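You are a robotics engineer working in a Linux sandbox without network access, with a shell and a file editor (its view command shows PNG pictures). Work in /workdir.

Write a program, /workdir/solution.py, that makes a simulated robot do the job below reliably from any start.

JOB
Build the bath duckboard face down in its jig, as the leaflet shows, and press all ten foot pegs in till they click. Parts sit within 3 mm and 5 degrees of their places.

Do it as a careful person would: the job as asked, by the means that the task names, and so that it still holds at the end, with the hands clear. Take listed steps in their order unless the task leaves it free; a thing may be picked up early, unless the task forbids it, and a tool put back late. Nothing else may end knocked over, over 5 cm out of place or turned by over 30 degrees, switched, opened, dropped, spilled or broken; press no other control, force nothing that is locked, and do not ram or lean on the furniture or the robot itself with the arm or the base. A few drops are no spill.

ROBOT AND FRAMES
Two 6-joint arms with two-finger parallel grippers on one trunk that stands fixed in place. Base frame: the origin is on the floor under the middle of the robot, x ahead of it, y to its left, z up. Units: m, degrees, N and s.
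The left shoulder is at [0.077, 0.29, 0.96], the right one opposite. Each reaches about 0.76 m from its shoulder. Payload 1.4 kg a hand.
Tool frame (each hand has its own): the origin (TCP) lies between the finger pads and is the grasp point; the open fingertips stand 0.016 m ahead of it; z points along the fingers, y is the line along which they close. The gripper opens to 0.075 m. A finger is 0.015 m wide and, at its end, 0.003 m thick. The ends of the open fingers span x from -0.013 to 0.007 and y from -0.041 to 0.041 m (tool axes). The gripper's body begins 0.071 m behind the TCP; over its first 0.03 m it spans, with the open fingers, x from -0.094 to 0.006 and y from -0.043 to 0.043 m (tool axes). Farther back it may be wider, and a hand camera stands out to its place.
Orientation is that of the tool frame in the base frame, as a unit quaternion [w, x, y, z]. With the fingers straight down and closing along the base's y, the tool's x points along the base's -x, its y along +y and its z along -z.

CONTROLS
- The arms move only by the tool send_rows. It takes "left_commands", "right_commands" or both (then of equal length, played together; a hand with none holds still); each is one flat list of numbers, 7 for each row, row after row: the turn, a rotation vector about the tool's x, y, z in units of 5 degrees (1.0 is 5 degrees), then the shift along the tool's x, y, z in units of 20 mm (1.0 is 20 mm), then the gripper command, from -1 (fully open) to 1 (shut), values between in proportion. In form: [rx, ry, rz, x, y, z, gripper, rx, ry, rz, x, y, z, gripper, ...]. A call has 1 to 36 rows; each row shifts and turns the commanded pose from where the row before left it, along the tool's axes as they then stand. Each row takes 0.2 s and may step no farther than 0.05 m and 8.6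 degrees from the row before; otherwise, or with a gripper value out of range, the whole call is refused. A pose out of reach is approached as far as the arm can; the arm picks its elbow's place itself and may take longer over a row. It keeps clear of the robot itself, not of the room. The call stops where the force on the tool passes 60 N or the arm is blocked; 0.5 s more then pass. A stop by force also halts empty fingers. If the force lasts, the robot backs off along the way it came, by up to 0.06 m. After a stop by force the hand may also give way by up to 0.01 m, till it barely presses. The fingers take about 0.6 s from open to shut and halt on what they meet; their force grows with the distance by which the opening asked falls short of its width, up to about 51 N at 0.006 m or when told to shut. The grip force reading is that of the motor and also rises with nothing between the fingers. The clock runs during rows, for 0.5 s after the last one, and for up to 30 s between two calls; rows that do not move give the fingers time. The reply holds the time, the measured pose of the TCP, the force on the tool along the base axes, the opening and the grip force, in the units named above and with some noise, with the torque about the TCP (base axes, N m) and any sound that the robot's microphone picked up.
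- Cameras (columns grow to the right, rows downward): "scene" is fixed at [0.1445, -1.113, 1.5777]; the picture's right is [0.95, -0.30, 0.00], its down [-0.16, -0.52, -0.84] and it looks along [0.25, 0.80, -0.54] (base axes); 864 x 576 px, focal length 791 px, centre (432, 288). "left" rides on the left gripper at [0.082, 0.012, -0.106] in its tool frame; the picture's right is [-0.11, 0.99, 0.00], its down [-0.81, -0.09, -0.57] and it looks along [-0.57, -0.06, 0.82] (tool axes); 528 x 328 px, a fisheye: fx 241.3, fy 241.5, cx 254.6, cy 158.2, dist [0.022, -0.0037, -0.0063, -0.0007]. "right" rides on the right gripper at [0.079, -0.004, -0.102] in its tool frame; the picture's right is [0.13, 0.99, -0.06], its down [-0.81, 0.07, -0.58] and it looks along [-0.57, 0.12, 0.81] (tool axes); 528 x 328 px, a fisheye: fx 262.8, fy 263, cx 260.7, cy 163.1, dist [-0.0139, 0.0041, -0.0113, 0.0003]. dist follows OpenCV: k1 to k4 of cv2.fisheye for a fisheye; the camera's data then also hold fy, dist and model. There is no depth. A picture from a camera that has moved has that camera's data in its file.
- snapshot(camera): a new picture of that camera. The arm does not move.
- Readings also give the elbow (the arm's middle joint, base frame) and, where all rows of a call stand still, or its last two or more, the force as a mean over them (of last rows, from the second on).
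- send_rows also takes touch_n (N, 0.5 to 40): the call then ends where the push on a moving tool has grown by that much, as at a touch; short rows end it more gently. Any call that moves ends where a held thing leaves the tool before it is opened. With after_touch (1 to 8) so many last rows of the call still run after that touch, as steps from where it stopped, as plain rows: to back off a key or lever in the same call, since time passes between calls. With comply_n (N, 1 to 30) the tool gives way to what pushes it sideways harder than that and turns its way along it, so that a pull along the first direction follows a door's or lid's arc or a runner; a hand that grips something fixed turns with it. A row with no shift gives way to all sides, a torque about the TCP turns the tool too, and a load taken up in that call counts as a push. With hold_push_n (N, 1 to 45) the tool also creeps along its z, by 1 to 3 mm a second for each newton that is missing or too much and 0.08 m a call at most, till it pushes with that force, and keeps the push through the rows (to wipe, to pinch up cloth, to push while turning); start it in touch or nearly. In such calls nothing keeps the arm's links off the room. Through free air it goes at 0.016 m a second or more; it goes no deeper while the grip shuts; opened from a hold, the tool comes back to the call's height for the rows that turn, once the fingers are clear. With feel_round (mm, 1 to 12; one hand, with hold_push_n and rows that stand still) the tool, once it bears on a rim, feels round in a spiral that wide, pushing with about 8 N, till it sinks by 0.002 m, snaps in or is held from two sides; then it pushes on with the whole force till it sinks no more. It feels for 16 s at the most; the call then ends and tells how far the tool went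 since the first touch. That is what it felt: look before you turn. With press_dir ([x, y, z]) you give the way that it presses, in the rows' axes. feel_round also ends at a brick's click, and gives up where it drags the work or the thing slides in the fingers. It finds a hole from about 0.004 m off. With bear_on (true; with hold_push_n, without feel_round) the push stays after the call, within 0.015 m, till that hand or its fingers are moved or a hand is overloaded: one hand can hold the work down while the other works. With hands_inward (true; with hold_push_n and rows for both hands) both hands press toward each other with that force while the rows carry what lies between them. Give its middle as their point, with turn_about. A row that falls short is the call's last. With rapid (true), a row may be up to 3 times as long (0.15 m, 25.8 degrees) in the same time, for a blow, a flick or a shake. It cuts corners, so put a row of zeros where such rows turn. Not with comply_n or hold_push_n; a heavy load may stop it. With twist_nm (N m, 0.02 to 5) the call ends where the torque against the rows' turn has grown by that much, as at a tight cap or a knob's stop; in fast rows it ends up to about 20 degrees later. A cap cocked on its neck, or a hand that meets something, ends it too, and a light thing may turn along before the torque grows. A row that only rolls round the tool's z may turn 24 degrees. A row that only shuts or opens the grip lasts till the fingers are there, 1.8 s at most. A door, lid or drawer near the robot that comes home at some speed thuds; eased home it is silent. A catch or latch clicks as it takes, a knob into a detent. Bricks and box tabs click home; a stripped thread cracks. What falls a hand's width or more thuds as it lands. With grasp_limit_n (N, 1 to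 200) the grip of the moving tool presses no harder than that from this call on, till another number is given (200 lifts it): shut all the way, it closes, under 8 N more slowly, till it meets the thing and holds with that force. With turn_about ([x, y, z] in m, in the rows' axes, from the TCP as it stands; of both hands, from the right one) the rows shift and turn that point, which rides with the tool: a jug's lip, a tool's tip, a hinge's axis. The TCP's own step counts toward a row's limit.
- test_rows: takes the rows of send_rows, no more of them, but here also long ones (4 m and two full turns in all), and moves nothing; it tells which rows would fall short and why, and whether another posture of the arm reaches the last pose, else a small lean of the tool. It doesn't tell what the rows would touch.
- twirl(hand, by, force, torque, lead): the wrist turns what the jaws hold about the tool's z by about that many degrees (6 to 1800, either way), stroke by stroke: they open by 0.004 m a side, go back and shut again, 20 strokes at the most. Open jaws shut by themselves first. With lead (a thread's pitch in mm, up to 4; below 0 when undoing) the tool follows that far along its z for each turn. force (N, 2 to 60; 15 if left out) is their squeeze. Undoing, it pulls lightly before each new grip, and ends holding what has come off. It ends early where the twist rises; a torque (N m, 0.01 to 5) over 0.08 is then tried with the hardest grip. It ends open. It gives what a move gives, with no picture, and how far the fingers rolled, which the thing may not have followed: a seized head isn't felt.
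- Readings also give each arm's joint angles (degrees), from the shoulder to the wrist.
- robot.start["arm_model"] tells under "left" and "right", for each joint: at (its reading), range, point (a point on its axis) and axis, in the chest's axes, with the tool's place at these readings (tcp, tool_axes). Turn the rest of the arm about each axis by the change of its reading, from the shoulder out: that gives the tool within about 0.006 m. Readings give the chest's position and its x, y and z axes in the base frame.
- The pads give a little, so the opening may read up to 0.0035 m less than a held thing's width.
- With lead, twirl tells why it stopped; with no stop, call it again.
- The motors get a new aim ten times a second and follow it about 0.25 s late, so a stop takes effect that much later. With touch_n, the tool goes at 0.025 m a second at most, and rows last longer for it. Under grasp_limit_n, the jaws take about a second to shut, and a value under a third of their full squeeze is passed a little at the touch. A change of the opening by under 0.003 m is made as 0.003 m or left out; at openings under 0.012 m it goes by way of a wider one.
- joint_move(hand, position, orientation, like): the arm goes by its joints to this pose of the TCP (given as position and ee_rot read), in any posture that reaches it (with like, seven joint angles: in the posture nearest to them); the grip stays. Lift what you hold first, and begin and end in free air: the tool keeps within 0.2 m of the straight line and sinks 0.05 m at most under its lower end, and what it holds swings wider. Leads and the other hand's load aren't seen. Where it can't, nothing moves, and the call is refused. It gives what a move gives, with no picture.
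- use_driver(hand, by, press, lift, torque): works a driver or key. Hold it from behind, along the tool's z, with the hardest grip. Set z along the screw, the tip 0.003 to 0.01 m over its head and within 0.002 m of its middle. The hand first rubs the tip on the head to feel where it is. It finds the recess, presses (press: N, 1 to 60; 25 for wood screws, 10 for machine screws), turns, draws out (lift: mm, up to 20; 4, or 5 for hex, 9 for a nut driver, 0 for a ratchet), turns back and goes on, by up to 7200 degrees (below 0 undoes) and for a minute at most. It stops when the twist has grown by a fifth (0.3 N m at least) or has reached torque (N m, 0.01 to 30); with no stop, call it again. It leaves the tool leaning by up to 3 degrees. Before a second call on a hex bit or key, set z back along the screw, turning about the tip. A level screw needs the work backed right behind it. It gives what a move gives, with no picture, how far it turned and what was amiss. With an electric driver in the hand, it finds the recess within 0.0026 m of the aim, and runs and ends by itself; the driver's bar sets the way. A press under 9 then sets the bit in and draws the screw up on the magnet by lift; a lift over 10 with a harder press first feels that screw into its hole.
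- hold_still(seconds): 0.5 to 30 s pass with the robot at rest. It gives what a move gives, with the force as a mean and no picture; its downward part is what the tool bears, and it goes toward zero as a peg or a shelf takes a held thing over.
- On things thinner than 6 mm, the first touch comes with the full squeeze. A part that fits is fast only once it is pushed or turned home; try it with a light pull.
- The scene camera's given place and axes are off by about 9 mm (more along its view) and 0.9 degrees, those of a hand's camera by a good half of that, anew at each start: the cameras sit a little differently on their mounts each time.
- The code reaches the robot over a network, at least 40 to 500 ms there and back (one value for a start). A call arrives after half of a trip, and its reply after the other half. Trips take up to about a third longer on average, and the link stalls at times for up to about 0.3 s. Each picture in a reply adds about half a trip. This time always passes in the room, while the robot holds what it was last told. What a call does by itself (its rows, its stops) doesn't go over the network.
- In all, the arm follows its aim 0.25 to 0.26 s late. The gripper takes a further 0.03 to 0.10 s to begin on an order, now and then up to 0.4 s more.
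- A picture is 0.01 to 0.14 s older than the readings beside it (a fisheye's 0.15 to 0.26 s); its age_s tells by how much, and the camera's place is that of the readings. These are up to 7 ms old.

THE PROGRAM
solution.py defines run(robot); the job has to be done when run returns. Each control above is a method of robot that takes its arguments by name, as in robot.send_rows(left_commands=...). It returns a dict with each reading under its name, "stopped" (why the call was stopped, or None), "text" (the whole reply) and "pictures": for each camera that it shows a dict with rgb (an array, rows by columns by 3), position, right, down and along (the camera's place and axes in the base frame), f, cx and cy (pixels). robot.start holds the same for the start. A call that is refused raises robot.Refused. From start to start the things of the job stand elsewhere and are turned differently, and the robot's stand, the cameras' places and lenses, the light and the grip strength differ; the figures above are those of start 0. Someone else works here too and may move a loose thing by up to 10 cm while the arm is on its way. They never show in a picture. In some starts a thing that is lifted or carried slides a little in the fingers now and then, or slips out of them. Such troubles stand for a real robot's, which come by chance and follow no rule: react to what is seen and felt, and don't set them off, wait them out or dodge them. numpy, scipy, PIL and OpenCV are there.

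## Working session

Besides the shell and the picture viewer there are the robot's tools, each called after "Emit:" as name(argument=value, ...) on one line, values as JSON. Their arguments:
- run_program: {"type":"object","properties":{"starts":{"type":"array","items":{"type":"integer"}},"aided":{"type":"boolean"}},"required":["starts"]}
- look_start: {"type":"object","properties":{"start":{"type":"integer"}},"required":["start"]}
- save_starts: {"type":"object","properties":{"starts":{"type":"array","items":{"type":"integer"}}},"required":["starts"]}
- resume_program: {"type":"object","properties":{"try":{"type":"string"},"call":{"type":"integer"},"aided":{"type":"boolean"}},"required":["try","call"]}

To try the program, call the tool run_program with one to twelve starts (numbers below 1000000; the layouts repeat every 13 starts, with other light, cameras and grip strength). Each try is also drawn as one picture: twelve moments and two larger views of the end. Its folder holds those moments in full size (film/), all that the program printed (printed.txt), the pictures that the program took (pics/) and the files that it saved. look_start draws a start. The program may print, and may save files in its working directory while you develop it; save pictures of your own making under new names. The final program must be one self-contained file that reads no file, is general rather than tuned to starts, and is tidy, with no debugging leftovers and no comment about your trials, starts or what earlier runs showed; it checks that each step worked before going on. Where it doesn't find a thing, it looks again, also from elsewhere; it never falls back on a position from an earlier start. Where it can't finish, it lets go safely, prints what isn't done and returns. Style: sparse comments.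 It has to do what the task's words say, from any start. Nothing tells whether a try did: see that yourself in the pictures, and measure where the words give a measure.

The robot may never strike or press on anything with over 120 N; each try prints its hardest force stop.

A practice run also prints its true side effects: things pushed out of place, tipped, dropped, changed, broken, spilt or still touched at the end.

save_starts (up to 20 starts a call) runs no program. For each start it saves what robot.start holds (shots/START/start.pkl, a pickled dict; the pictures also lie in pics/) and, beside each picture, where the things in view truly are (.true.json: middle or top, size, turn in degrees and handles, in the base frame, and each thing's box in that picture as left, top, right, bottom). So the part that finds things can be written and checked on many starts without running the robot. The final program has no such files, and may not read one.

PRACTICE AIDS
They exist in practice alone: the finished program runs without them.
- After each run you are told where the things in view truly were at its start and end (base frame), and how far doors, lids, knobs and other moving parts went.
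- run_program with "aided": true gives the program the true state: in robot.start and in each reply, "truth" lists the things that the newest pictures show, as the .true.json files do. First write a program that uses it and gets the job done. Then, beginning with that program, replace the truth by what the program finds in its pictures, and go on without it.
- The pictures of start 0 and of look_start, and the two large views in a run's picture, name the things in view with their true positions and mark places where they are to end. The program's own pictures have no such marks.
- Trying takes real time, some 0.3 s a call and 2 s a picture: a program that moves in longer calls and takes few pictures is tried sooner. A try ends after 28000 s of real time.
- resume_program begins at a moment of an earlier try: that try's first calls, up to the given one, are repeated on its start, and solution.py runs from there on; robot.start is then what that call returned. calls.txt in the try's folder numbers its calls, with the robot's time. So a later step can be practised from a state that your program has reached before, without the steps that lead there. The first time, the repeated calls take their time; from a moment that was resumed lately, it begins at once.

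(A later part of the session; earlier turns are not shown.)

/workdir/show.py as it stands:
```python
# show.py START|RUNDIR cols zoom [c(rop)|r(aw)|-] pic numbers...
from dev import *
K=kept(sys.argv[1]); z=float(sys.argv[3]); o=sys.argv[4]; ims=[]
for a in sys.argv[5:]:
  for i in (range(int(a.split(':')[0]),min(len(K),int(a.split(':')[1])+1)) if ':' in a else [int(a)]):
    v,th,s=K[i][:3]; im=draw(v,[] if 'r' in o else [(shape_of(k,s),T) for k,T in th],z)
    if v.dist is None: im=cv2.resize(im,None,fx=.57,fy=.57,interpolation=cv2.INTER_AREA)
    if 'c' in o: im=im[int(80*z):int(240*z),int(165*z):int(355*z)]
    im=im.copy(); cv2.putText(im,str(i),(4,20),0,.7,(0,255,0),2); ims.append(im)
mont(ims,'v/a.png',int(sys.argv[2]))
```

```bash
cd /workdir; python sm.py 043 121 122 123 124 125 128 130 131 | cut -c1-2200
```

```text
== 121 MOVED  | c51 s4l 0 m2 z-0.7 | c65 s3l 0 m3 z-0.3 | c83 s2l 0 m2 z-0.2 | c97 s1l 0 m2 z-0.1 | c111 s0l 0 m2 z-0.0 | c129 b1l 0 m19 z2.1 | c180 b1l 0 m2 z0.7 | c194 b0l 1 m5 z0.1 | c232 p91 Ur t25 l0 o32>0 w14 x1 snap15 z-2.2 | c248 p94 Ul t25 l0 o32>9 w14 x1 snap15 z-0.7 | c266 p97 Ur t30 l0 o32>1 w14 x1 snap15 z-4.8 | c284 p100 Ul t35 l0 o32>6 w14 x2 snap15 z0.1 | c306 p103 Ur t35 l0 o32>2 w14 x1 snapNone z0.4 | c332 p107 Ul t20 l0 o32>2 FAILED the peg is not in its hole 30.20 
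 c340 p109 Ul t25 l0 o32>2 FAILED the peg is not in its hole 32.40 
 c346 p111 Ur t40 l0 o32>2 w14 x0 snapNone z-1.3 | c365 p113 Ur t45 l0 o32>2 w14 x0 snapNone z-0.9 | c382 p115 Ur t45 l0 o32>2 w14 x0 snapNone z-2.1 | c399 p117 Ur t45 l0 o32>2 w14 x0 snapNone z-0.1 | c416 p119 Lr t20 l0 o32>lay-by w14 | c435 p122 Ll t-30 l0 o32>7 w14 x1 snap15 z0.5 | c454 p125 Lr t40 l0 o32>lay-by w14 | c472 p127 Ll t-35 l0 o32>8 w14 x1 snap15 z0.3 | c490 p130 Lr t38 l16 o32>lay-by w14 | c508 p133 Lr t-30 l0 o32>3 w14 x2 snap24 z0.5 | c531 p136 Lr t30 l0 o26>lay-by w0 FAILED the fingers did not close on the peg 0.00 
 c541 p138 Lr t30 l0 o46>lay-by w29 | c564 p145 Lr t-30 l0 o32>4 w14 FAILED the peg did not go into its hole 14.40 
 c627 p152 Lr t-25 l0 o32>4 w14 FAILED the peg did not go into its hole 14.40 
 c691 p160 Lr t-20 l0 o32>5 w14 x2 snap22 z-0.6 | c736 p173 Lr t10 l-8 o20>lay-by w5 | c751 p175 Ll t-30 l0 o32>4 w14 x4 snap15 z0.4
== 122 MOVED  | c51 s4l 0 m2 z-0.1 | c65 s3l 0 m2 z0.0 | c79 s2l 0 m4 z0.4 | c97 s1l 0 m2 z-0.0 | c111 s0l 0 m2 z0.2 | c127 b1l 0 m3 z0.4 | c143 b0l 4 m2 z0.2 | c180 p66 Ul t20 l0 o32>1 w14 x1 snap19 z2.0 | c197 p69 Ur t30 l0 o32>4 w14 x1 snap24 z1.0 | c218 p72 Ur t40 l0 o32>3 w14 x3 snap19 z0.3 | c242 p75 Ul t30 l0 o32>8 w15 x4 snap19 z-0.9 | c273 p78 Ul t25 l0 o32>0 w14 x1 snap19 z-0.3 | c290 p81 Ul t35 l0 o32>9 w14 x1 snap19 z0.0 | c307 p84 Lr t40 l0 o32>lay-by w16 | c323 p86 Lr t-35 l0 o32>5 w14 x1 snap19 z-0.3 | c340 p89 Lr t35 l0 o32>lay-by w14 | c354 p91 Lr t-35 l0 o32>2 w14 x1 snap19 z-0.2 | c371 p94 Lr t20 l8 o20>lay-by w5 | c386 p96 Ll t-35 l0 o32>7 w14 x1 snap19 z0.7 | c405 p99 Lr t40 l-8 o32>lay-by w16 | c421 p101 Lr t-30 l0 o32>6 w14 x2 snap19 z1.1
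== 123 MOVED  | c52 s4l 2 m4 z-0.7 | c70 s3l 1 m3 z-0.8 | c86 s2l 0 m2 z-0.2 | c100 s1l 0 m3 z0.2 | c116 s0l 0 m3 z0.1 | c134 b1r 1 m4 z-0.3 | c155 b0l 2 m2 z0.1 | c189 p69 Ur t20 l0 o32>1 w14 x1 snap22 z-0.9 | c207 p72 Ur t20 l0 o32>0 w14 x1 snap19 z-0.5 | c224 p75 Ul t30 l0 o32>6 w14 x1 snap22 z-0.7 | c244 p78 Ur t30 l0 o32>2 w14 x1 snap22 z-0.7 | c263 p81 Ur t35 l0 o32>5 w14 x2 snap19 z-0.3 | c283 p84 Ur t35 l0 o32>3 w14 x1 snap24 z0.5 | c302 p87 Lr t20 l0 o32>lay-by w14 | c316 p89 Lr t-35 l0 o32>4 w14 x6 snap24 z0.4 | c351 p93 Lr t-33 l16 o32>8 w14 x1 snap22 z2.8 | c371 p96 Lr t20 l0 o32>lay-by w14 | c386 p98 Ll t-35 l0 o32>9 w14 x1 snap15 z1.8 | c404 p101 Lr t30 l0 o32>lay-by FAILED the peg is not where it was 32.50 
 c412 p103 Lr t35 l0 o32>lay-by w14 | c428 p105 Ll t-35 l0 o32>7 w14 x1 snap22 z0.4
== 124 MOVED  | c50 s0l 4 m4 z3.3 | c68 s0l inf | c70 s0l inf | c71 s0l inf | c72 s0l inf | c73 s0l inf | c74 s0l inf | c75 s0l inf | c76 s0l inf | c77 s0l inf | c78 s0l inf | c79 s0l inf | c80 s0l inf | c81 s0l inf | c82 s0l inf | c83 s0l inf | c84 s0l inf | c85 s0l inf | c86 s0l inf | c87 s0l inf | c88 s0l inf | c89 s0l inf | c90 s0l inf | c91 s0l inf | c92 s0l inf
== 125 MOVED  | c50 s4l 0 m3 z-0.5 | c66 s3l 0 m3 z-0.6 | c82 s2l 0 m2 z-0.4 | c96 s1l 0 m2 z0.1 | c110 s0l 0 m2 z-0.3 | c126 b1l 0 m2 z-0.5 | c140 b0l 0 m2 z-0.1 | c170 p63 Ul t20 l0 o32>1 w14 x2 snap15 z-1.9 | c192 p66 Ul t25 l0 o32>9 w15 x1 snap15 z-1.5 | c208 p69 Ur t30 l0 o32>3 w14 x1 snap15 z-0.8 | c226 p72 Ul t30 l0 o32>5 w14 x1 snap15 z-0.8 | c245 p75 Ul t35 l0 o32>6 w15 x1 snap15 z-0.5 | c263 p78 Ur t35 l0 o32>2 w14 x1 snap15 z0.7 | c281 p81 Lr t-33 l-16 o32>0 w0 FAILED the fingers did not close on the peg 0.00 
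 c291 p83 Lr t50 l0 o32>4 w15 x1 snapNone z-0.8 | c316 p87 Ul t20 l0 o32>4 w15 x0 snap31 z-2.9 | c334 p88 Lr t30 l0 o32>lay-by w14 | c351 p90 Ll t-35 l0 o32>7 w14 x1 snap15 z-0.2 | c369 p93 Lr t40 l-8 o32>lay-by w15 | c387 p95 Ll t-35 l0 o32>8 w14 x2 snap15 z-0.1 | c408 p98 Lr t30 l-8 o32>lay-by w15 | c424 p100 Lr t-25 l0 o32>0 w14 x3 snap15 z-1.2
== 128 MOVED  | c52 s4l 2 m4 z-0.8 | c71 s3l 0 m2 z0.1 | c85 s2l 0 m2 z0.1 | c99 s1l 0 m2 z-0.1 | c113 s0l 0 m2 z0.5 | c129 b1l 0 m3 z-0.3 | c147 b0l 1 m3 z0.3 | c181 p67 Ur t20 l0 o32>9 w14 x1 snap19 z0.1 | c199 p70 Ur t25 l0 o32>8 w14 x1 snap22 z-2.0 | c217 p73 Ur t30 l0 o32>7 w14 x1 snap22 z-0.8 | c235 p76 Ul t35 l0 o32>4 w14 x1 snap24 z-1.3 | c256 p79 Ur t35 l0 o32>6 w14 MOVED  x1 snap24 z-0.9 | c284 p84 Ur t35 l0 o32>0 w14 x1 snap24 z-1.2 | c303 p87 Lr t40 l0 o32>lay-by w14 | c317 p89 Lr t-30 l0 o32>5 w14 x1 snap24 z0.3 | c336 p92 Lr t40 l0 o32>lay-by w14 | c350 p94 Lr t-35 l0 o32>2 w14 x1 snap27 z-0.0 | c372 p97 Lr t30 l-8 o32>lay-by w16 | c389 p99 Ll t-35 l8 o32>3 w14 x1 snap24 z-0.5 | c410 p102 Lr t20 l0 o46>lay-by w28 | c425 p104 Lr t-35 l0 o32>1 w14 x2 snap24 z-0.2
== 130 MOVED  | c53 s4l 6 m5 z-0.5 | c74 s3l 3 m2 z-0.0 | c92 s2l 1 m4 z-0.5 | c110 s1l 0 m4 z-0.6 | c130 s0l 0 m5 z-0.1 | c152 b1r 1 m3 z0.4 | c173 b0l 3 m3 z0.6 | c207 p76 Ur t40 l0 o32>8 w14 x2 snap19 z0.0 | c228 p79 Ur t35 l0 o32>7 w14 x1 snap15 z0.6 | c244 p82 Ur t25 l0 o32>6 w14 x1 snap19 z-1.2 | c261 p85 Ur t20 l0 o32>5 w14 x1 snap19 z-0.9 | c278 p88 Lr t25 l-8 o26>lay-by w8 | c291 p90 Lr t-30 l0 o32>9 w14 x2 snap22 z-0.3 | c313 p93 Ur t35 l0 o32>4 w14 x1 snap15 z-0.3 | c329 p96 Ur t40 l0 o32>3 w14 x2 snap15 z0.0 | c349 p99 Lr t40 l8 o32>lay-by w14 | c365 p101 Ll t-35 l0 o32>1 w14 x3 snap15 z0.5 | c387 p104 Lr t10 l8 o32>lay-by w14 | c404 p106 Ll t-35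 l0 o32>0 w14 x1 snap15 z0.8 | c420 p109 Lr t-35 l0 o32>2 w14 x3 snap19 z-0.7
== 131 MOVED  | c49 s0l 0 | c61 s0r 1 FAILED it is not where it was 48.00 
 c69 p21 s0r 0.66 m3 z-0.8 | c88 s1l 2 m3 z-0.7 | c106 s2l 2 m2 z-0.4 | c120 s3l 1 m2 z-0.3 | c134 s4l 1 m3 z0.1 | c154 s0r 1 | c163 s4l 10 | c172 s0r 1 | c181 s4l inf | c182 s4l inf | c183 s4l inf | c184 s4l inf | c185 s4l inf | c186 s4l inf | c187 s4l inf | c188 s4l inf | c189 s4l inf | c190 s4l inf | c191 s4l inf
```

```bash
cd /workdir && sed -n '/^c50 /,/^c72 /p' runs/043_start124/notes.txt | cut -c1-170; echo; sed -n '/^c134 /,/^c182 /p' runs/043_start131/notes.txt | cut -c1-170
```

```text
c50 t174 p17   jig scene 0.96 357 [0.12 -0.10 0.03 -0.14 0.11 0.18] 0.72
c50 t174 p18 found batten [278.5 -43.7 760.9] 36.79 1.00
c50 t174 p18 found batten [530.3 -99.0 762.3] 6.25 1.00
c50 t174 p18 found slat [509.3 422.6 762.0] 5.03 1.00
c50 t174 p18 found slat [501.6 367.8 762.0] 2.57 1.00
c50 t174 p18 found slat [516.2 313.9 761.8] 6.17 1.00
c50 t174 p18 found slat [412.6 532.7 762.4] 178.53 1.00
c50 t174 p18 found slat [495.6 487.2 762.1] 177.70 1.00
c50 t174 p18 block 0.93 54 [500.9 -217.3 776.1] -177.14
c50 t174 p18 plan slat 0 left 4.20 0 tilt -10.00 along -0.01 roll 12.00 face 0
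c52 t185 p18   jig left 0.74 75 [0.26 0.13 -0.22 -1.4 2.7 -0.39] 1.88
c52 t185 p19   refit slat 0.89 65 [0.10 -0.37 0.26 0.95 -0.88 1.1]
c53 t190 p19 at grasp [0.02 -0.14 -0.01 -0.56 -1.3 -0.70] open 37.88
c54 t191 p19 closed 30.80 31.87
c57 t201 p19   jig left 0.93 56 [-1.1 -0.13 0.50 4.7 -7.8 2.4] 37.94
c57 t201 p19   slack left 0.95 56 [-0.32 0.04 0.61 4.3 -8.4 2.6] 4.29
c57 t201 p20   refit slat 0.77 33 [0.14 0.03 -0.05 0.03 1.3 -0.25]
c57 t201 p20   refit slat 0.81 35 [0.79 0.09 -0.01 -0.00 -0.02 -0.00]
c59 t205 p20   jig left 0.93 37 [-0.16 0.04 -0.01 0.20 -0.87 0.77] 1.91
c59 t205 p21   refit slat 0.79 34 [0.00 0.14 -0.06 0.03 0.02 -0.14]
c59 t205 p21   refit slat 0.79 34 [0.86 0.25 0.03 0.07 -0.05 -0.16]
c59 t205 p21 miss [-0.09 0.09 -0.00 2.6 1.1 11.2]
c61 t209 p21   jig left 0.85 33 [-0.10 -0.02 0.19 2.2 -1.1 0.22] 11.29
c61 t209 p21   slack left 0.95 38 [-0.04 0.01 0.21 2.5 -1.1 0.21] 0.27
c61 t209 p22   refit slat 0.74 32 [0.00 0.11 0.06 0.03 -0.05 0.00]
c61 t209 p22   refit slat 0.77 33 [1.1 0.30 0.09 0.07 -0.08 -0.27]
c61 t209 p22 miss [-0.25 0.36 0.28 -2.4 1.8 11.5]
c63 t212 p22   jig left 0.94 30 [-0.20 -0.08 0.14 2.2 -1.8 0.11] 7.49
c63 t212 p22   slack left 0.94 30 [-0.06 -0.01 0.10 2.4 -1.9 0.14] 0.32
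c63 t212 p23   refit slat 0.77 33 [0.01 -0.16 0.05 -0.01 -0.03 0.02]
c63 t212 p23   refit slat 0.79 34 [1.4 0.17 0.08 0.05 -0.08 -0.16]
c63 t212 p23 miss [0.55 -0.20 0.06 1.6 6.3 15.9]
c65 t217 p23   jig left 1.00 27 [-0.13 -0.03 0.00 0.35 -0.80 0.07] 0.63
c65 t217 p23   slack left 0.96 25 [-0.04 -0.04 -0.00 0.31 -0.95 0.04] 0.07
c65 t217 p24   refit slat 0.81 35 [0.00 0.21 0.05 0.06 -0.08 -0.26]
c65 t217 p24   refit slat 0.81 35 [1.4 0.29 0.03 0.09 -0.04 -0.24]
c65 t217 p24 miss [0.58 0.19 0.14 -0.08 3.2 -1.2]
c68 t221 p24   jig left 0.77 86 [-0.65 -0.09 0.43 4.6 -5.7 1.3] 18.89
c68 t221 p24   slack left 0.78 88 [-0.28 0.04 0.46 4.6 -6.0 1.4] 2.28
c68 t221 p25   refit slat 0.90 57 [1.3 -0.35 -0.31 0.56 0.56 3.3]
c68 t221 p25 LEFT [-1.3 0.35 -0.31 -0.56 -0.56 3.3]
c68 t221 p25 plan slat 0 left inf 0 tilt -25.00 along -0.07 roll 24.00 face 0
c70 t229 p25   jig scene 0.15 57 [0.03 0.02 0.07 2.1 -1.9 1.3] 5.02
c70 t229 p25   slack scene 0.87 323 [0.08 -0.05 -1.0 -9.0 12.2 -2.3] 7.72
c70 t229 p26 found batten [530.1 -99.2 763.1] 6.25 1.00
c70 t229 p26 found batten [278.4 -44.2 761.9] 36.91 1.00
c70 t229 p26 found slat [501.2 366.8 763.0] 2.70 1.00
c70 t229 p26 found slat [509.0 422.1 762.4] 5.06 1.00
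c70 t229 p26 found slat [495.5 486.1 762.3] 178.00 1.00
c70 t229 p26 found slat [516.0 313.6 762.1] 6.22 1.00
c70 t229 p26 found slat [608.8 91.7 779.1] 85.70 0.93
c70 t229 p26 plan slat 0 left inf 0 tilt -25.00 along -0.07 roll 24.00 face 0
c71 t229 p26   jig scene 0.87 322 [0.06 -0.04 0.00 0.06 -0.01 -0.22] 0.25
c71 t229 p27 found batten [530.2 -99.2 763.2] 6.25 1.00
c71 t229 p27 found batten [278.4 -44.1 761.7] 36.89 1.00
c71 t229 p27 found slat [501.3 366.9 762.8] 2.69 1.00
c71 t229 p27 found slat [509.0 422.1 762.3] 5.06 1.00
c71 t229 p27 found slat [516.0 313.6 762.0] 6.22 1.00
c71 t229 p27 found slat [495.5 486.1 762.2] 178.01 1.00
c71 t229 p27 found slat [608.9 91.9 779.0] 85.74 0.95
c71 t229 p27 plan slat 0 left inf 0 tilt -25.00 along -0.07 roll 24.00 face 0
c72 t229 p27   jig scene 0.87 321 [0.04 -0.03 0.00 0.03 0.00 -0.11] 0.14

c134 t434 p43   jig left 0.76 88 [0.02 0.00 0.08 0.41 0.28 0.12] 0.27
c134 t434 p44   refit slat 1.00 65 [0.16 -0.37 0.07 -0.88 -0.12 -0.28]
c134 t434 p44 LEFT [-0.16 0.37 0.07 0.88 0.12 -0.28]
c134 t434 p44 plan slat 4 left 0.75 0 tilt 20.00 along 0.01 roll 0.00 face 0
c136 t442 p44   jig left 0.69 34 [-0.04 0.00 -0.07 -0.46 -0.46 0.39] 0.15
c136 t442 p44   slack left 0.71 34 [-0.00 0.03 -0.42 -0.34 -1.4 -0.00] 0.12
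c136 t442 p45   refit slat 0.90 66 [0.54 0.02 -0.66 -0.05 -0.95 2.1]
c137 t447 p45 at grasp [-0.19 -0.55 -0.01 -2.2 3.1 -1.5] open 48.16
c138 t449 p45 closed 29.30 30.14
c141 t458 p45   jig left 0.64 41 [-0.21 0.05 0.18 -0.06 0.58 1.5] 4.36
c141 t458 p46   refit slat 0.82 46 [-0.00 0.07 -0.21 -0.04 -2.2 -0.15]
c141 t458 p46   refit slat 0.82 46 [0.02 -0.00 -0.01 0.02 -0.01 0.01]
c143 t462 p46   jig left 0.59 27 [-0.05 0.01 -0.10 -0.50 -0.90 0.07] 1.05
c143 t462 p46   slack left 0.59 27 [-0.02 -0.01 -0.14 -0.43 -0.88 -0.15] 0.05
c143 t462 p47   refit slat 0.84 47 [0.01 0.19 -0.02 0.30 -0.07 0.37]
c143 t462 p47   refit slat 0.82 46 [-0.30 -0.17 -0.07 0.48 -0.10 0.43]
c143 t462 p47 miss [0.14 -0.11 -0.22 0.39 -0.78 7.8]
c145 t468 p47   jig left 0.75 33 [0.01 0.05 -0.06 -0.64 -0.65 -0.28] 0.65
c145 t468 p47   slack left 0.70 31 [0.09 0.04 -0.09 -0.47 -0.56 -0.79] 0.29
c145 t468 p48   refit slat 0.84 47 [-0.01 0.18 0.00 -0.11 0.08 -0.04]
c145 t468 p48   refit slat 0.86 48 [-0.52 -0.02 -0.01 0.02 0.03 0.03]
c145 t468 p48 miss [0.11 1.3 0.03 -4.6 1.0 2.2]
c147 t472 p48   jig left 0.70 35 [0.01 0.05 -0.06 -1.2 -1.1 -0.08] 1.55
c147 t472 p48   slack left 0.76 39 [-0.09 -0.02 0.14 -1.8 -1.2 1.6] 0.81
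c147 t472 p49   refit slat 0.84 47 [-0.00 0.03 0.02 -0.03 -0.04 -0.03]
c147 t472 p49   refit slat 0.86 48 [0.01 -0.00 0.01 0.02 -0.01 0.02]
c147 t472 p49 miss [0.36 -0.03 -0.11 1.9 0.85 -0.06]
c150 t477 p49   jig left 0.65 52 [-0.02 -0.06 0.12 0.65 0.40 0.72] 0.65
c150 t477 p50   refit slat 1.00 55 [-0.06 -0.03 -0.03 0.67 -0.31 0.06]
c150 t477 p50 LEFT [0.06 0.03 -0.03 -0.67 0.31 0.06]
c152 t484 p50   jig left 0.76 103 [0.01 0.00 0.08 -0.31 -0.34 -0.09] 0.35
c152 t484 p51   refit slat 1.00 13 [0.00 -0.01 -0.01 0.23 -0.34 0.01]
c152 t484 p51   refit slat 1.00 51 [-0.03 -0.02 -0.10 -0.49 -0.88 0.04]
c152 t484 p51   refit slat 1.00 86 [0.05 -0.02 -0.16 -0.78 0.93 0.15]
c152 t484 p51   refit slat 1.00 61 [-0.02 0.00 -0.11 0.17 0.16 0.12]
c152 t484 p51   refit slat 1.00 68 [-0.04 -0.00 -0.03 -0.61 0.26 0.04]
c154 t493 p51   jig scene 0.80 213 [-0.03 0.00 0.04 0.23 -0.62 -0.28] 1.37
c154 t493 p52 found batten [548.3 -162.2 753.1] 2.07 1.00
c154 t493 p52 found batten [555.4 -232.3 753.1] 5.49 0.99
c154 t493 p52 found slat [563.1 -106.1 767.4] 4.33 0.97
c154 t493 p52 plan slat 0 right 0.67 0 tilt 20.00 along -0.00 roll 0.00 face 0
c157 t504 p52   jig right 0.65 36 [-0.04 0.19 0.01 -0.89 -0.23 -0.94] 0.68
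c157 t504 p53   refit slat 0.98 53 [-0.22 0.42 0.67 0.64 5.4 -5.8]
c159 t508 p53   jig right 0.51 28 [-0.02 0.02 0.03 0.12 0.11 -0.02] 0.18
c159 t508 p53   slack right 0.63 33 [-0.19 0.02 0.36 0.37 0.11 -1.4] 1.02
c159 t508 p54   refit slat 0.89 65 [-0.30 0.69 0.10 1.4 0.03 -0.43]
c161 t516 p54   jig right 0.61 75 [0.10 0.07 0.09 -0.38 1.0 -0.04] 0.60
c161 t516 p55   refit slat 1.00 56 [-0.06 0.00 0.04 0.57 0.03 -0.01]
c161 t516 p55   refit slat 1.00 82 [-0.05 0.03 0.08 -0.85 0.21 0.00]
c161 t516 p55   refit slat 1.00 86 [-0.01 -0.03 0.00 0.56 -0.04 -0.03]
c161 t516 p55   refit slat 1.00 56 [-0.04 0.02 0.17 0.60 0.05 0.02]
c161 t516 p55   refit slat 1.00 10 [0.00 -0.03 -0.07 0.97 0.04 -0.03]
c163 t524 p55   jig scene 0.77 218 [-0.02 -0.00 0.01 -0.00 -0.11 -0.20] 0.30
c163 t524 p56 found batten [548.3 -162.1 753.0] 2.07 1.00
c163 t524 p56 found batten [555.4 -232.3 753.0] 5.48 0.99
c163 t524 p56 found slat [549.3 51.9 767.4] 4.49 0.99
c163 t524 p56 plan slat 4 left 9.83 5.14 tilt 15.00 along -0.07 roll 0.00 face 0
c166 t537 p56   jig left 0.64 93 [0.06 0.03 -0.08 -0.05 -0.59 0.54] 1.09
c166 t537 p57   refit slat 0.99 68 [-1.1 0.98 0.51 1.9 5.5 -6.4]
c168 t542 p57   jig left 0.57 81 [-0.21 0.08 -0.07 -0.03 -0.21 0.97] 3.36
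c168 t542 p57   slack left 0.57 84 [-0.19 0.07 -0.08 -0.15 -0.16 1.2] 1.38
c168 t542 p58   refit slat 1.00 86 [-1.4 -0.17 0.01 0.63 0.03 0.03]
c170 t549 p58   jig left 0.73 105 [-0.02 0.08 0.01 -0.28 -0.08 0.53] 0.42
c170 t549 p59   refit slat 1.00 11 [-0.01 0.00 -0.00 -0.13 -0.01 -0.00]
c170 t549 p59   refit slat 1.00 49 [-0.04 -0.04 -0.17 0.32 0.02 0.05]
c170 t549 p59   refit slat 1.00 86 [0.05 -0.01 -0.14 -0.31 -0.20 0.11]
c170 t549 p59   refit slat 1.00 62 [-0.02 -0.00 -0.26 -0.45 -0.25 0.07]
c170 t549 p59   refit slat 1.00 62 [0.03 0.02 -0.02 0.27 0.10 -0.04]
c172 t557 p59   jig scene 0.80 215 [-0.01 0.01 0.00 -0.01 -0.04 -0.13] 0.12
c172 t557 p60 found batten [548.4 -162.2 753.0] 2.06 1.00
c172 t557 p60 found batten [555.5 -232.3 753.0] 5.48 0.99
c172 t557 p60 found slat [563.2 -106.0 767.4] 4.32 0.97
c172 t557 p60 plan slat 0 right 0.67 0 tilt 20.00 along -0.00 roll 0.00 face 0
c175 t568 p60   jig right 0.64 37 [-0.07 0.15 0.05 -0.91 -0.07 -0.68] 0.48
c175 t568 p61   refit slat 0.98 58 [-0.01 1.4 0.73 2.8 5.3 -6.1]
c177 t573 p61   jig right 0.56 33 [-0.21 -0.02 -0.10 0.51 -0.69 -0.61] 1.76
c177 t573 p61   slack right 0.62 33 [-0.18 0.01 0.21 1.2 -0.71 -1.3] 0.92
c177 t573 p62   refit slat 0.90 66 [-0.64 -0.22 -0.07 0.50 -0.71 -0.14]
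c179 t580 p62   jig right 0.59 72 [0.10 0.01 0.10 -0.34 1.4 0.47] 0.88
c179 t580 p62   slack right 0.59 72 [-0.01 0.04 0.09 -0.29 1.5 0.36] 0.13
c179 t580 p63   refit slat 1.00 55 [-0.02 0.04 0.27 -1.0 2.1 -0.06]
c179 t580 p63   refit slat 1.00 83 [-0.06 -0.01 0.27 -0.65 1.4 0.10]
c179 t580 p63   refit slat 1.00 86 [-0.01 -0.01 0.30 0.73 -1.2 0.02]
c179 t580 p63   refit slat 1.00 54 [-0.03 0.03 0.39 0.93 -1.1 0.01]
c179 t580 p63   refit slat 1.00 9 [-0.00 0.01 0.15 -0.72 1.4 -0.00]
c181 t588 p63   jig scene 0.75 218 [-0.02 0.01 0.00 -0.02 -0.03 -0.08] 0.07
c181 t588 p64 found batten [548.4 -162.1 753.0] 2.08 1.00
c181 t588 p64 found batten [555.4 -232.3 753.0] 5.47 0.99
c181 t588 p64 found slat [549.3 51.8 767.3] 4.48 0.98
c181 t588 p64 plan slat 4 left inf 0 tilt -25.00 along -0.07 roll 24.00 face 0
c182 t588 p64   jig scene 0.75 218 [-0.01 -0.01 0.00 -0.00 -0.01 -0.07] 0.04
```

```bash
cd /workdir && cat src/fit.py src/belief.py
```

```text
Fit = collections.namedtuple("Fit", "T step information support count")


def trace(view, shape, T, others=()):
    """The edge samples that a view should show: points, pixels, outward normals and kinds."""
    eye = view.T[:3, 3]
    point, tangent, outward, kind = shape.outline(apply(inv(T), eye))
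    uv, ahead, beside = view.project(apply(T, np.stack([point, point + 1e-4 * tangent, point + 1e-4 * outward])))
    normal = unit(ahead - uv + 1e-12)[:, ::-1] * [1, -1]
    normal *= np.sign((normal * (beside - uv)).sum(1))[:, None]
    keep = sample(view.usable, uv) > 0.99
    for other in others:
        if keep.any():
            back = inv(other.T)
            keep[keep] = ~other.shape.hides(apply(back, eye), apply(back @ T, point[keep]), [0.0005, 0.0005, -0.001])
    return point[keep], uv[keep], normal[keep], kind[keep]


def edge_offsets(view, uv, normal, kind, reach):
    """How far along each normal the picture has an edge of that kind, and whether it has one."""
    steps = np.arange(-reach - 1, reach + 1.01, 0.5)
    line = uv[:, None] + normal[:, None] * steps[:, None]
    profile = sample(view.rgb, line)
    slope, steps = profile[:, 2:] - profile[:, :-2], steps[2:-2]
    slope = np.where(kind[:, None] == ANY, np.sqrt((slope ** 2).mean(2)), kind[:, None] * slope.mean(2))
    before, here, after = slope[:, :-2], slope[:, 1:-1], slope[:, 2:]
    peak = (here >= after) & (here > before) & (here > view.faintest) & (sample(view.usable, line[:, 2:-2]) > 0.5)
    best = np.arange(len(uv)), (peak * here * np.exp(-(steps / reach) ** 2)).argmax(1)
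    curve = np.minimum(before[best] - 2 * here[best] + after[best], -1e-6)
    return (steps[best[1]] + 0.25 * (before[best] - after[best]) / curve) * peak[best], peak[best]


def covariance(spread):
    spread = np.asarray(spread, float)
    return spread if spread.ndim == 2 else np.diag((spread * ([DEG] * 3 + [0.001] * 3)) ** 2)


def fit(view, shape, T, spread, others=(), reaches=(5, 4, 3, 2, 2), step=np.zeros(6)):
    """Moves a shape onto its edges in a view; spread is the doubt about T (degrees and mm, own axes)."""
    prior = inv(covariance(spread))
    for reach in reaches:
        point, uv, normal, kind = trace(view, shape, T @ nudge(step), others)
        if len(point) < 8:
            return Fit(T, np.zeros(6), np.zeros((6, 6)), 0.0, 0)
        offset, found = edge_offsets(view, uv, normal, kind, reach)
        turned = point @ rot(step[:3]).T
        moved = view.project(apply(T, turned + step[3:] + 1e-5 * np.eye(3)[:, None]))
        slope = ((moved - uv) * normal).sum(2).T / 1e-5
        J, change = np.c_[np.cross(turned, slope), slope], np.zeros(6)
        for width in (0.6, 0.4, 0.25, 0.25):
            weight = found / (1 + ((offset - J @ change) / (width * reach)) ** 2) ** 2 / 0.7 ** 2
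            information = (J.T * weight) @ J
            change = np.linalg.solve(information + prior, (J.T * weight) @ offset - prior @ step)
        step = step + change
    agree = found & (np.abs(offset - J @ change) < 0.9)
    return Fit(T @ nudge(step), step, information, agree.mean(), int(agree.sum()))


def search(view, shape, T, spread, others=(), count=1500):
    """Like fit, for a pose that may be many pixels off."""
    soft = cv2.GaussianBlur(np.log(view.rgb.mean(2) + 10), (0, 0), 1.8)
    slope = np.dstack([cv2.Sobel(soft, cv2.CV_32F, 1, 0), cv2.Sobel(soft, cv2.CV_32F, 0, 1)])
    slope *= (view.usable / (norm(slope, axis=2) + 0.4))[..., None]
    point, _, normal, kind = trace(view, shape, T, others)
    if len(point) < 8:
        return fit(view, shape, T, spread, others)
    rng = np.random.default_rng(0)
    some = rng.permutation(len(point))[:120]
    root = np.linalg.cholesky(covariance(spread))

    def scores(steps):
        moved = point[some] @ Rotation.from_rotvec(-steps[:, :3]).as_matrix() + steps[:, None, 3:]
        match = (sample(slope, view.project(apply(T, moved))) * normal[some]).sum(2)
        return np.where(kind[some] == ANY, np.abs(match), kind[some] * match).mean(1)

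    steps = 1.2 * rng.normal(size=(count, 6)) @ root.T
    fits = [fit(view, shape, T, spread, others)]
    for step in steps[np.argsort(-scores(steps))[:4]]:
        for shrink in (0.3, 0.15):
            near = step + shrink * np.r_[np.zeros((1, 6)), rng.normal(size=(150, 6))] @ root.T
            step = near[scores(near).argmax()]
        fits.append(fit(view, shape, T, spread, others, step=step))
    return max(fits, key=lambda found: found.count * found.support)


class Belief:
    """Kalman estimate of the parts' scale, the jig's place and the errors of the arms and cameras."""

    def __init__(self, scene_pose):
        mm = 0.001
        spreads = {"scale": [0.04], "level": [0.015], "jig": [0.1] * 3,
                   "scene": [0.7 * DEG] * 3 + [6 * mm, 6 * mm, 12 * mm]}
        for side in BASES:
            spreads.update({(side, "base"): np.r_[np.array([0.25, 0.2, 0.1]) * DEG, 2.5 * mm, 2.5 * mm, 1.5 * mm],
                            (side, "joints"): np.array([0.7, 0.8, 0.5, 2, 1.6, 3]) * DEG,
                            (side, "sag"): np.array([0.01, 0.6, 0.8, 1.3, 1.5, 0.01]) * DEG,
                            (side, "play"): np.full(6, 0.1 * DEG),
                            (side, "tool"): [0.25 * DEG] * 3 + [0.5 * mm, 0.4 * mm, 1.0 * mm],
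                            (side, "drift"): np.array([0.12, 0.08, 0.1, 0.2, 0.2, 0.2]) * DEG})
        ends = np.cumsum([len(s) for s in spreads.values()])
        self.index = {key: np.arange(end - len(s), end) for (key, s), end in zip(spreads.items(), ends)}
        self.spread = np.concatenate(list(spreads.values()))
        self.x, self.P = np.zeros(ends[-1]), np.diag(self.spread ** 2)
        self.x[:2] = 0.97, 0.745
        stoop = np.zeros(ends[-1])
        for side in BASES:
            self.x[self.index[side, "sag"]] = np.array([0, 0.9, 1.0, 2.5, -5.2, 0]) * DEG
            self.x[self.index[side, "tool"][3:]] = -0.9 * mm, 0, -1.5 * mm
            stoop[self.index[side, "base"][1]] = 0.8 * DEG  # the trunk's pitch, which both arms share
        self.x -= stoop
        self.P += np.outer(stoop, stoop)
        self.scene_pose, self.mounts = scene_pose, {}

    @property
    def scale(self):
        return self.x[0]

    @property
    def level(self):
        """Height of the mat's top."""
        return self.x[1]

    def hand(self, side, q, way=0.0, x=None):
        """True tool pose at motor angles q, when the joints last moved the given way."""
        x = self.x if x is None else x
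        base, joints, sag, play, tool, drift = (x[self.index[side, key]] for key in
                                                ("base", "joints", "sag", "play", "tool", "drift"))
        T = forward(side, q + joints + sag * levers(q) - play * way + drift)
        T[:3, 3] -= BASES[side]
        return pose(rot(base[:3]), base[3:] + BASES[side]) @ T @ nudge(tool)

    def motors(self, side, T):
        """Motor angles for one true tool pose or many."""
        base, joints, sag, tool, drift = (self.x[self.index[side, key]] for key in ("base", "joints", "sag", "tool", "drift"))
        q = inverse(side, shift(BASES[side]) @ inv(pose(rot(base[:3]), base[3:] + BASES[side])) @ T @ inv(nudge(tool)))
        q = q - joints - drift
        return q - sag * levers(q - sag * levers(q))

    def camera(self, name, state, x=None):
        x = self.x if x is None else x
        if name == "scene":
            return self.scene_pose @ nudge(x[self.index["scene"]])
        return self.hand(name, *state, x) @ self.mounts[name]

    def jig(self, x=None):
        scale, level, px, py, yaw = (self.x if x is None else x)[:5]
        return pose(about(2, yaw), [px, py, level + scale * PLATE])

    def put_jig(self, T):
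        k = self.index["jig"]
        self.x[k] = T[0, 3], T[1, 3], self.x[k[2]] + wrap(yaw_of(T) - self.x[k[2]], np.pi)
        self.P[k], self.P[:, k] = 0, 0
        self.loosen_jig(0.015)

    def loosen_jig(self, distance):
        k = np.r_[self.index["level"], self.index["jig"]]
        self.P[k, k] += (distance * np.array([0.3, 1, 1, 5])) ** 2

    def moved(self, side, travel):
        k, keep = self.index[side, "drift"], np.exp(-0.1 - travel / (25 * DEG))
        self.x[k] *= keep
        self.P[k] *= keep
        self.P[:, k] *= keep
        self.P[k, k] += (1 - keep ** 2) * self.spread[k] ** 2

    def expect(self, camera, state):
        """How each unknown shifts the jig as that camera sees it, and the doubt that follows."""
        frame = inv(self.jig()) @ self.camera(camera, state)
        H = np.zeros((6, len(self.x)))
        for key, index in self.index.items():
            if key in ("scale", "level", "jig", camera) or key[0] == camera:
                for k in index:
                    x = self.x.copy()
                    x[k] += 1e-5
                    seen = inv(self.camera(camera, state, x)) @ self.jig(x)
                    seen[:3, 3] *= self.x[0] / x[0]
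                    H[:, k] = six(frame @ seen) / 1e-5
        return H, H @ self.P @ H.T + covariance([0.12, 0.12, 0.05, 0.2, 0.2, 0.4])

    def update(self, H, doubt, found):
        gain = self.P @ H.T
        self.x = self.x + gain @ np.linalg.solve(doubt, found.step)
        self.P = self.P - gain @ np.linalg.solve(found.information @ doubt + np.eye(6), found.information) @ gain.T
        self.P = (self.P + self.P.T) / 2
```

```bash
cd /workdir && sed -n '1,/^c50 /p' runs/043_start124/notes.txt | cut -c1-150; python show.py 043_start124 3 1 - 20:26
```

```text
c0 t0 p-1 MOVED
c4 t10 p0   jig scene 0.96 356 [-0.03 -0.07 0.00 -12.2 5.0 20.0] 0.23
c14 t42 p1 mount left [-0.10 -0.00 -0.34 5.1 -2.6 -5.1] [0.88 0.88 0.84 0.84]
c14 t42 p1   jig left 0.92 263 [-3.7 -0.78 1.7 13.1 2.3 12.6] 10.54
c14 t42 p2   jig left 0.91 188 [-1.1 0.57 -0.26 -4.7 4.8 1.9] 15.48
c14 t42 p3   jig left 0.91 166 [-0.13 0.10 -0.15 -1.7 0.72 -0.97] 2.76
c14 t42 p4   jig left 0.95 203 [-0.26 -0.17 0.28 1.5 -3.8 0.40] 4.85
c17 t54 p5   jig left 0.76 251 [-0.07 -0.14 -0.30 0.56 5.9 -2.5] 6.18
c20 t64 p6   jig left 0.88 255 [-0.08 -0.11 -0.17 -2.0 1.8 0.40] 4.87
c23 t74 p7   jig left 0.84 139 [0.18 0.08 -0.20 -2.1 1.9 -1.1] 1.18
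c26 t85 p8   jig left 0.86 167 [0.35 0.03 -0.20 -2.7 3.5 -1.6] 10.81
c38 t131 p9 mount right [0.18 -0.02 0.17 0.51 2.0 -6.7] [0.94 0.91 0.94 0.88]
c38 t131 p9   jig right 0.89 243 [-1.3 0.32 2.4 8.3 -9.7 7.6] 2.78
c38 t131 p10   jig right 0.94 221 [0.06 -0.49 0.08 -0.32 1.2 0.38] 1.38
c38 t131 p11   jig right 0.93 197 [0.31 0.26 0.10 -0.59 0.07 -1.5] 1.63
c38 t131 p12   jig right 0.88 211 [0.01 0.06 -0.07 -0.67 -0.84 -0.64] 1.14
c41 t142 p13   jig right 0.87 268 [-0.00 -0.14 -0.13 0.01 -0.96 0.33] 0.49
c44 t152 p14   jig right 0.91 157 [-0.13 -0.34 -0.17 1.0 -2.2 3.2] 1.91
c46 t160 p15   jig right 0.82 279 [-0.21 0.26 -0.13 -0.38 -1.4 -0.76] 2.35
c48 t169 p16   jig right 0.91 146 [-0.09 -0.08 -0.08 0.13 -1.2 1.2] 0.37
c50 t174 p17   jig scene 0.96 357 [0.12 -0.10 0.03 -0.14 0.11 0.18] 0.72
```

View /workdir/v/a.png

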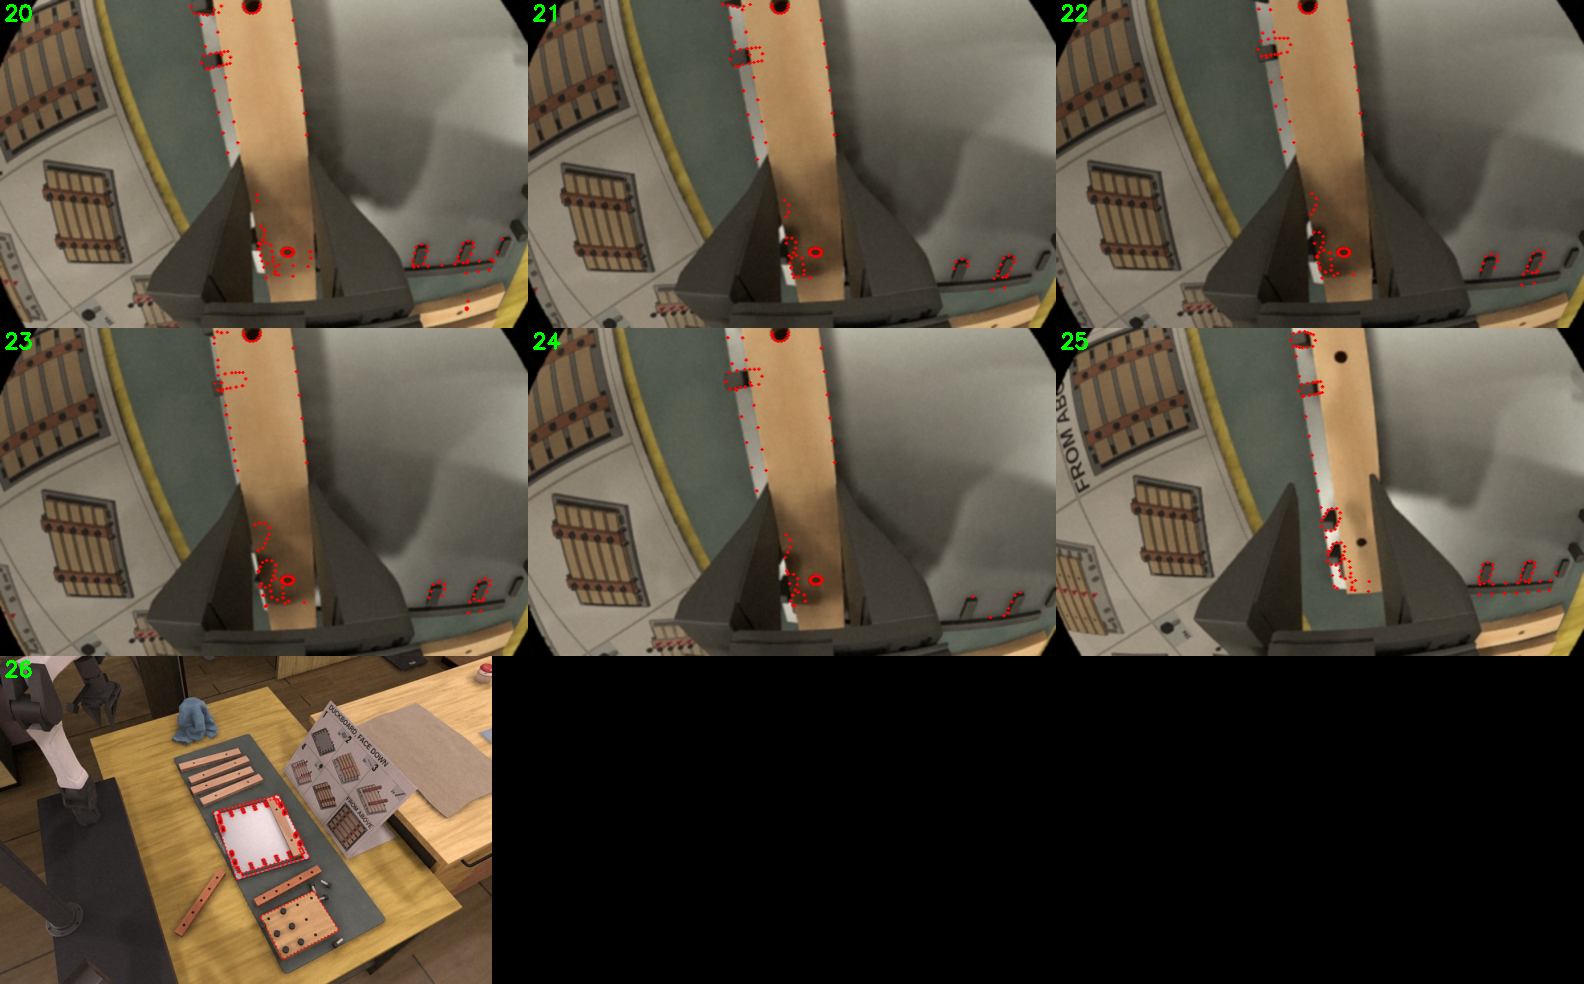

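```bash
cd /workdir && sed -n '/^c129 /,/^c346 /p' runs/043_start121/notes.txt | grep -vE "  jig|  slack|  refit|found peg|routes| put |hold|closed" | cut -c1-150
```

```text
c129 t391 p47 CHECKPOINT slat
c129 t391 p47 plan batten 1 left 0.47 0 tilt 15.00 along -0.01 roll 0.00 face 0
c135 t410 p49 at grasp [0.51 -0.25 -0.00 -0.36 -3.2 -2.7] open 40.48
c141 t424 p51 miss [-0.04 -0.03 -0.38 -0.28 0.34 11.7]
c143 t429 p52 miss [-0.66 -1.3 -0.33 5.1 -3.8 5.5]
c145 t433 p53 miss [-0.58 0.63 0.23 -2.1 2.6 4.3]
c147 t437 p54 miss [0.31 0.56 0.11 -2.1 1.8 4.1]
c149 t441 p55 miss [0.83 0.68 -0.03 -2.0 1.5 4.2]
c151 t445 p56 miss [1.1 0.53 0.07 -2.1 1.5 4.1]
c153 t449 p57 miss [-0.03 -0.04 -0.21 -0.81 -0.97 9.9]
c155 t454 p58 miss [-1.1 -1.3 -0.47 4.2 -4.3 6.4]
c157 t458 p59 miss [-0.30 0.33 0.13 -2.4 3.3 4.7]
c159 t463 p60 miss [0.59 0.96 0.30 -2.2 1.6 4.3]
c161 t467 p61 miss [0.85 0.51 0.07 -2.1 2.1 4.4]
c163 t470 p62 miss [0.92 0.63 0.02 -2.2 1.8 4.0]
c165 t474 p63 miss [0.11 0.29 -0.60 -2.0 -0.43 10.1]
c167 t478 p64 miss [-0.04 0.16 -0.12 -0.07 0.80 10.9]
c169 t483 p65 miss [-1.2 -1.1 -0.30 4.4 -5.4 6.4]
c171 t487 p66 miss [-0.41 0.19 0.07 -2.9 3.5 4.8]
c173 t492 p67 miss [0.55 1.0 0.31 -2.3 1.8 4.2]
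c175 t495 p68 miss [0.78 0.75 -0.06 -2.5 1.5 4.0]
c177 t499 p69 miss [0.89 0.68 0.05 -2.2 1.9 4.1]
c180 t503 p70 LEFT [-0.28 1.4 1.0 0.98 -2.0 2.1]
c180 t503 p70 plan batten 1 left 0.18 0 tilt 5.00 along -0.01 roll 0.00 face 0
c183 t514 p71 at grasp [0.10 -0.14 -0.07 -0.85 0.98 -0.59] open 32.50
c189 t526 p73 miss [0.03 0.01 -0.01 0.16 0.28 12.3]
c191 t531 p74 miss [-0.23 -0.51 0.05 0.99 -0.93 2.2]
c194 t535 p75 LEFT [-0.13 0.91 -1.2 2.4 1.5 0.68]
c194 t535 p75 plan batten 0 left 1.20 0 tilt 25.00 along -0.02 roll 0.00 face 0
c197 t546 p76 at grasp [-0.23 0.07 0.02 2.0 1.3 1.8] open 40.48
c203 t561 p78 miss [-0.02 0.01 -0.10 0.03 -0.90 11.3]
c205 t566 p79 miss [-0.23 -0.08 0.25 8.8 -0.50 3.5]
c207 t571 p80 miss [-0.53 -1.9 -0.01 7.6 -0.36 7.1]
c209 t574 p81 miss [-0.36 0.77 -0.05 -1.0 0.30 2.7]
c211 t578 p82 miss [-0.12 0.19 -0.04 -0.15 -0.14 0.87]
c214 t582 p83 LEFT [-0.35 0.14 -0.15 -0.24 0.09 0.12]
c216 t590 p84 CHECKPOINT batten
c232 t650 p91 HOP U [458.4 -225.2 781.3] right tilt 25.00 lean 0.00 open 32.00 0
c236 t673 p92 at grasp [-0.17 0.22 0.21 0.85 1.4 1.2] dz -1.45
c243 t692 p94 try [0.00 0.00] [1.0 0.00] above [2.6 -0.21 7.4] landed [-1.3 0.55 -6.3]
c244 t694 p94 deeper [-4.2 0.36 -13.7]
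c245 t697 p94 SAID heard: snap
c245 t697 p94 push 15 [-8.7 1.5 -7.2] [0.88 -0.45 11.7]  1
c246 t699 p94 eased [-4.0 -3.8 -2.2]
c248 t702 p94 CHECKPOINT peg1
c248 t702 p94 HOP U [438.2 -116.5 781.4] left tilt 25.00 lean 0.00 open 32.00 9
c254 t734 p95 at grasp [-0.09 -0.22 0.07 -0.03 -0.31 -2.6] dz 2.38
c261 t752 p97 try [0.00 0.00] [1.0 0.00] above [-0.62 0.45 9.0] landed [-0.50 0.72 -5.5]
c262 t754 p97 deeper [-2.6 -0.04 -9.6]
c263 t757 p97 SAID heard: snap
c263 t757 p97 push 15 [-4.7 0.07 -5.0] [0.28 0.14 10.5]  1
c264 t759 p97 eased [-1.5 -0.01 -0.66]
c266 t762 p97 CHECKPOINT peg2
c266 t762 p97 HOP U [494.0 -198.3 781.1] right tilt 30.00 lean 0.00 open 32.00 1
c272 t792 p98 at grasp [0.15 0.41 0.14 1.3 0.75 -0.77] dz 0.01
c279 t809 p100 try [0.00 0.00] [1.0 0.00] above [-3.9 -0.01 5.5] landed [-1.9 0.47 -7.0]
c280 t810 p100 deeper [-4.8 -1.00 -15.9]
c281 t814 p100 SAID heard: snap
c281 t814 p100 push 15 [-6.8 -1.9 -9.2] [-0.06 1.1 10.6]  1
c282 t816 p100 eased [-1.3 -2.9 -4.8]
c284 t819 p100 CHECKPOINT peg3
c284 t819 p100 HOP U [444.8 -161.1 781.1] left tilt 35.00 lean 0.00 open 32.00 6
c290 t852 p101 at grasp [0.00 -0.43 0.05 -3.2 -0.32 -2.8] dz 4.12
c298 t872 p103 try [0.00 0.00] [1.0 0.00] above [1.1 1.9 9.4] landed [3.1 1.2 -1.1]
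c301 t878 p103 try [-0.50 -0.50] [1.0 0.74] above [-0.07 -0.25 8.2] landed [0.75 -0.58 -6.5]
c302 t880 p103 deeper [-1.3 0.27 -9.1]
c303 t883 p103 SAID heard: snap
c303 t883 p103 push 15 [-3.8 0.29 -4.0] [3.8 0.72 10.1]  1
c304 t885 p103 eased [0.36 -0.04 0.11]
c306 t888 p103 CHECKPOINT peg4
c306 t888 p103 HOP U [487.5 -154.5 781.1] right tilt 35.00 lean 0.00 open 32.00 2
c312 t918 p104 at grasp [-0.21 0.27 0.08 2.1 0.83 -0.33] dz -0.93
c319 t935 p106 try [0.00 0.00] [1.0 0.00] above [-3.2 -1.1 7.7] landed [-1.6 -0.59 -4.7]
c320 t937 p106 deeper [-4.2 -1.8 -11.8]
c321 t940 p106 push 15 [-6.0 -2.4 -4.6] [-0.43 0.13 13.1]  0
c322 t944 p106 push 19 [-7.8 -2.1 -7.9] [5.4 1.4 17.0]  0
c323 t947 p106 push 22 [-8.4 -1.2 -8.6] [5.4 0.08 17.6]  0
c324 t950 p106 push 24 [-9.0 -1.8 -9.4] [1.1 0.03 20.0]  0
c325 t953 p106 push 24 [-8.9 -2.8 -9.6] [-1.6 -0.12 20.5]  0
c326 t957 p106 push 27 [-9.3 -2.8 -10.2] [-3.9 0.52 21.8]  0
c327 t960 p106 push 27 [-9.2 -3.1 -10.0] [-1.5 1.2 21.2]  0
c328 t963 p106 push 31 [-9.3 -3.2 -9.9] [4.5 0.57 21.3]  0
c329 t966 p106 eased [-0.67 -1.6 0.38]
c332 t970 p107 HOP U [488.2 112.8 799.7] left tilt 20.00 lean 0.00 open 32.00 2
c336 t995 p108 FAILED the peg is not in its hole 30.20
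c340 t1005 p109 HOP U [487.2 110.6 797.5] left tilt 25.00 lean 0.00 open 32.00 2
c342 t1022 p110 FAILED the peg is not in its hole 32.40
```

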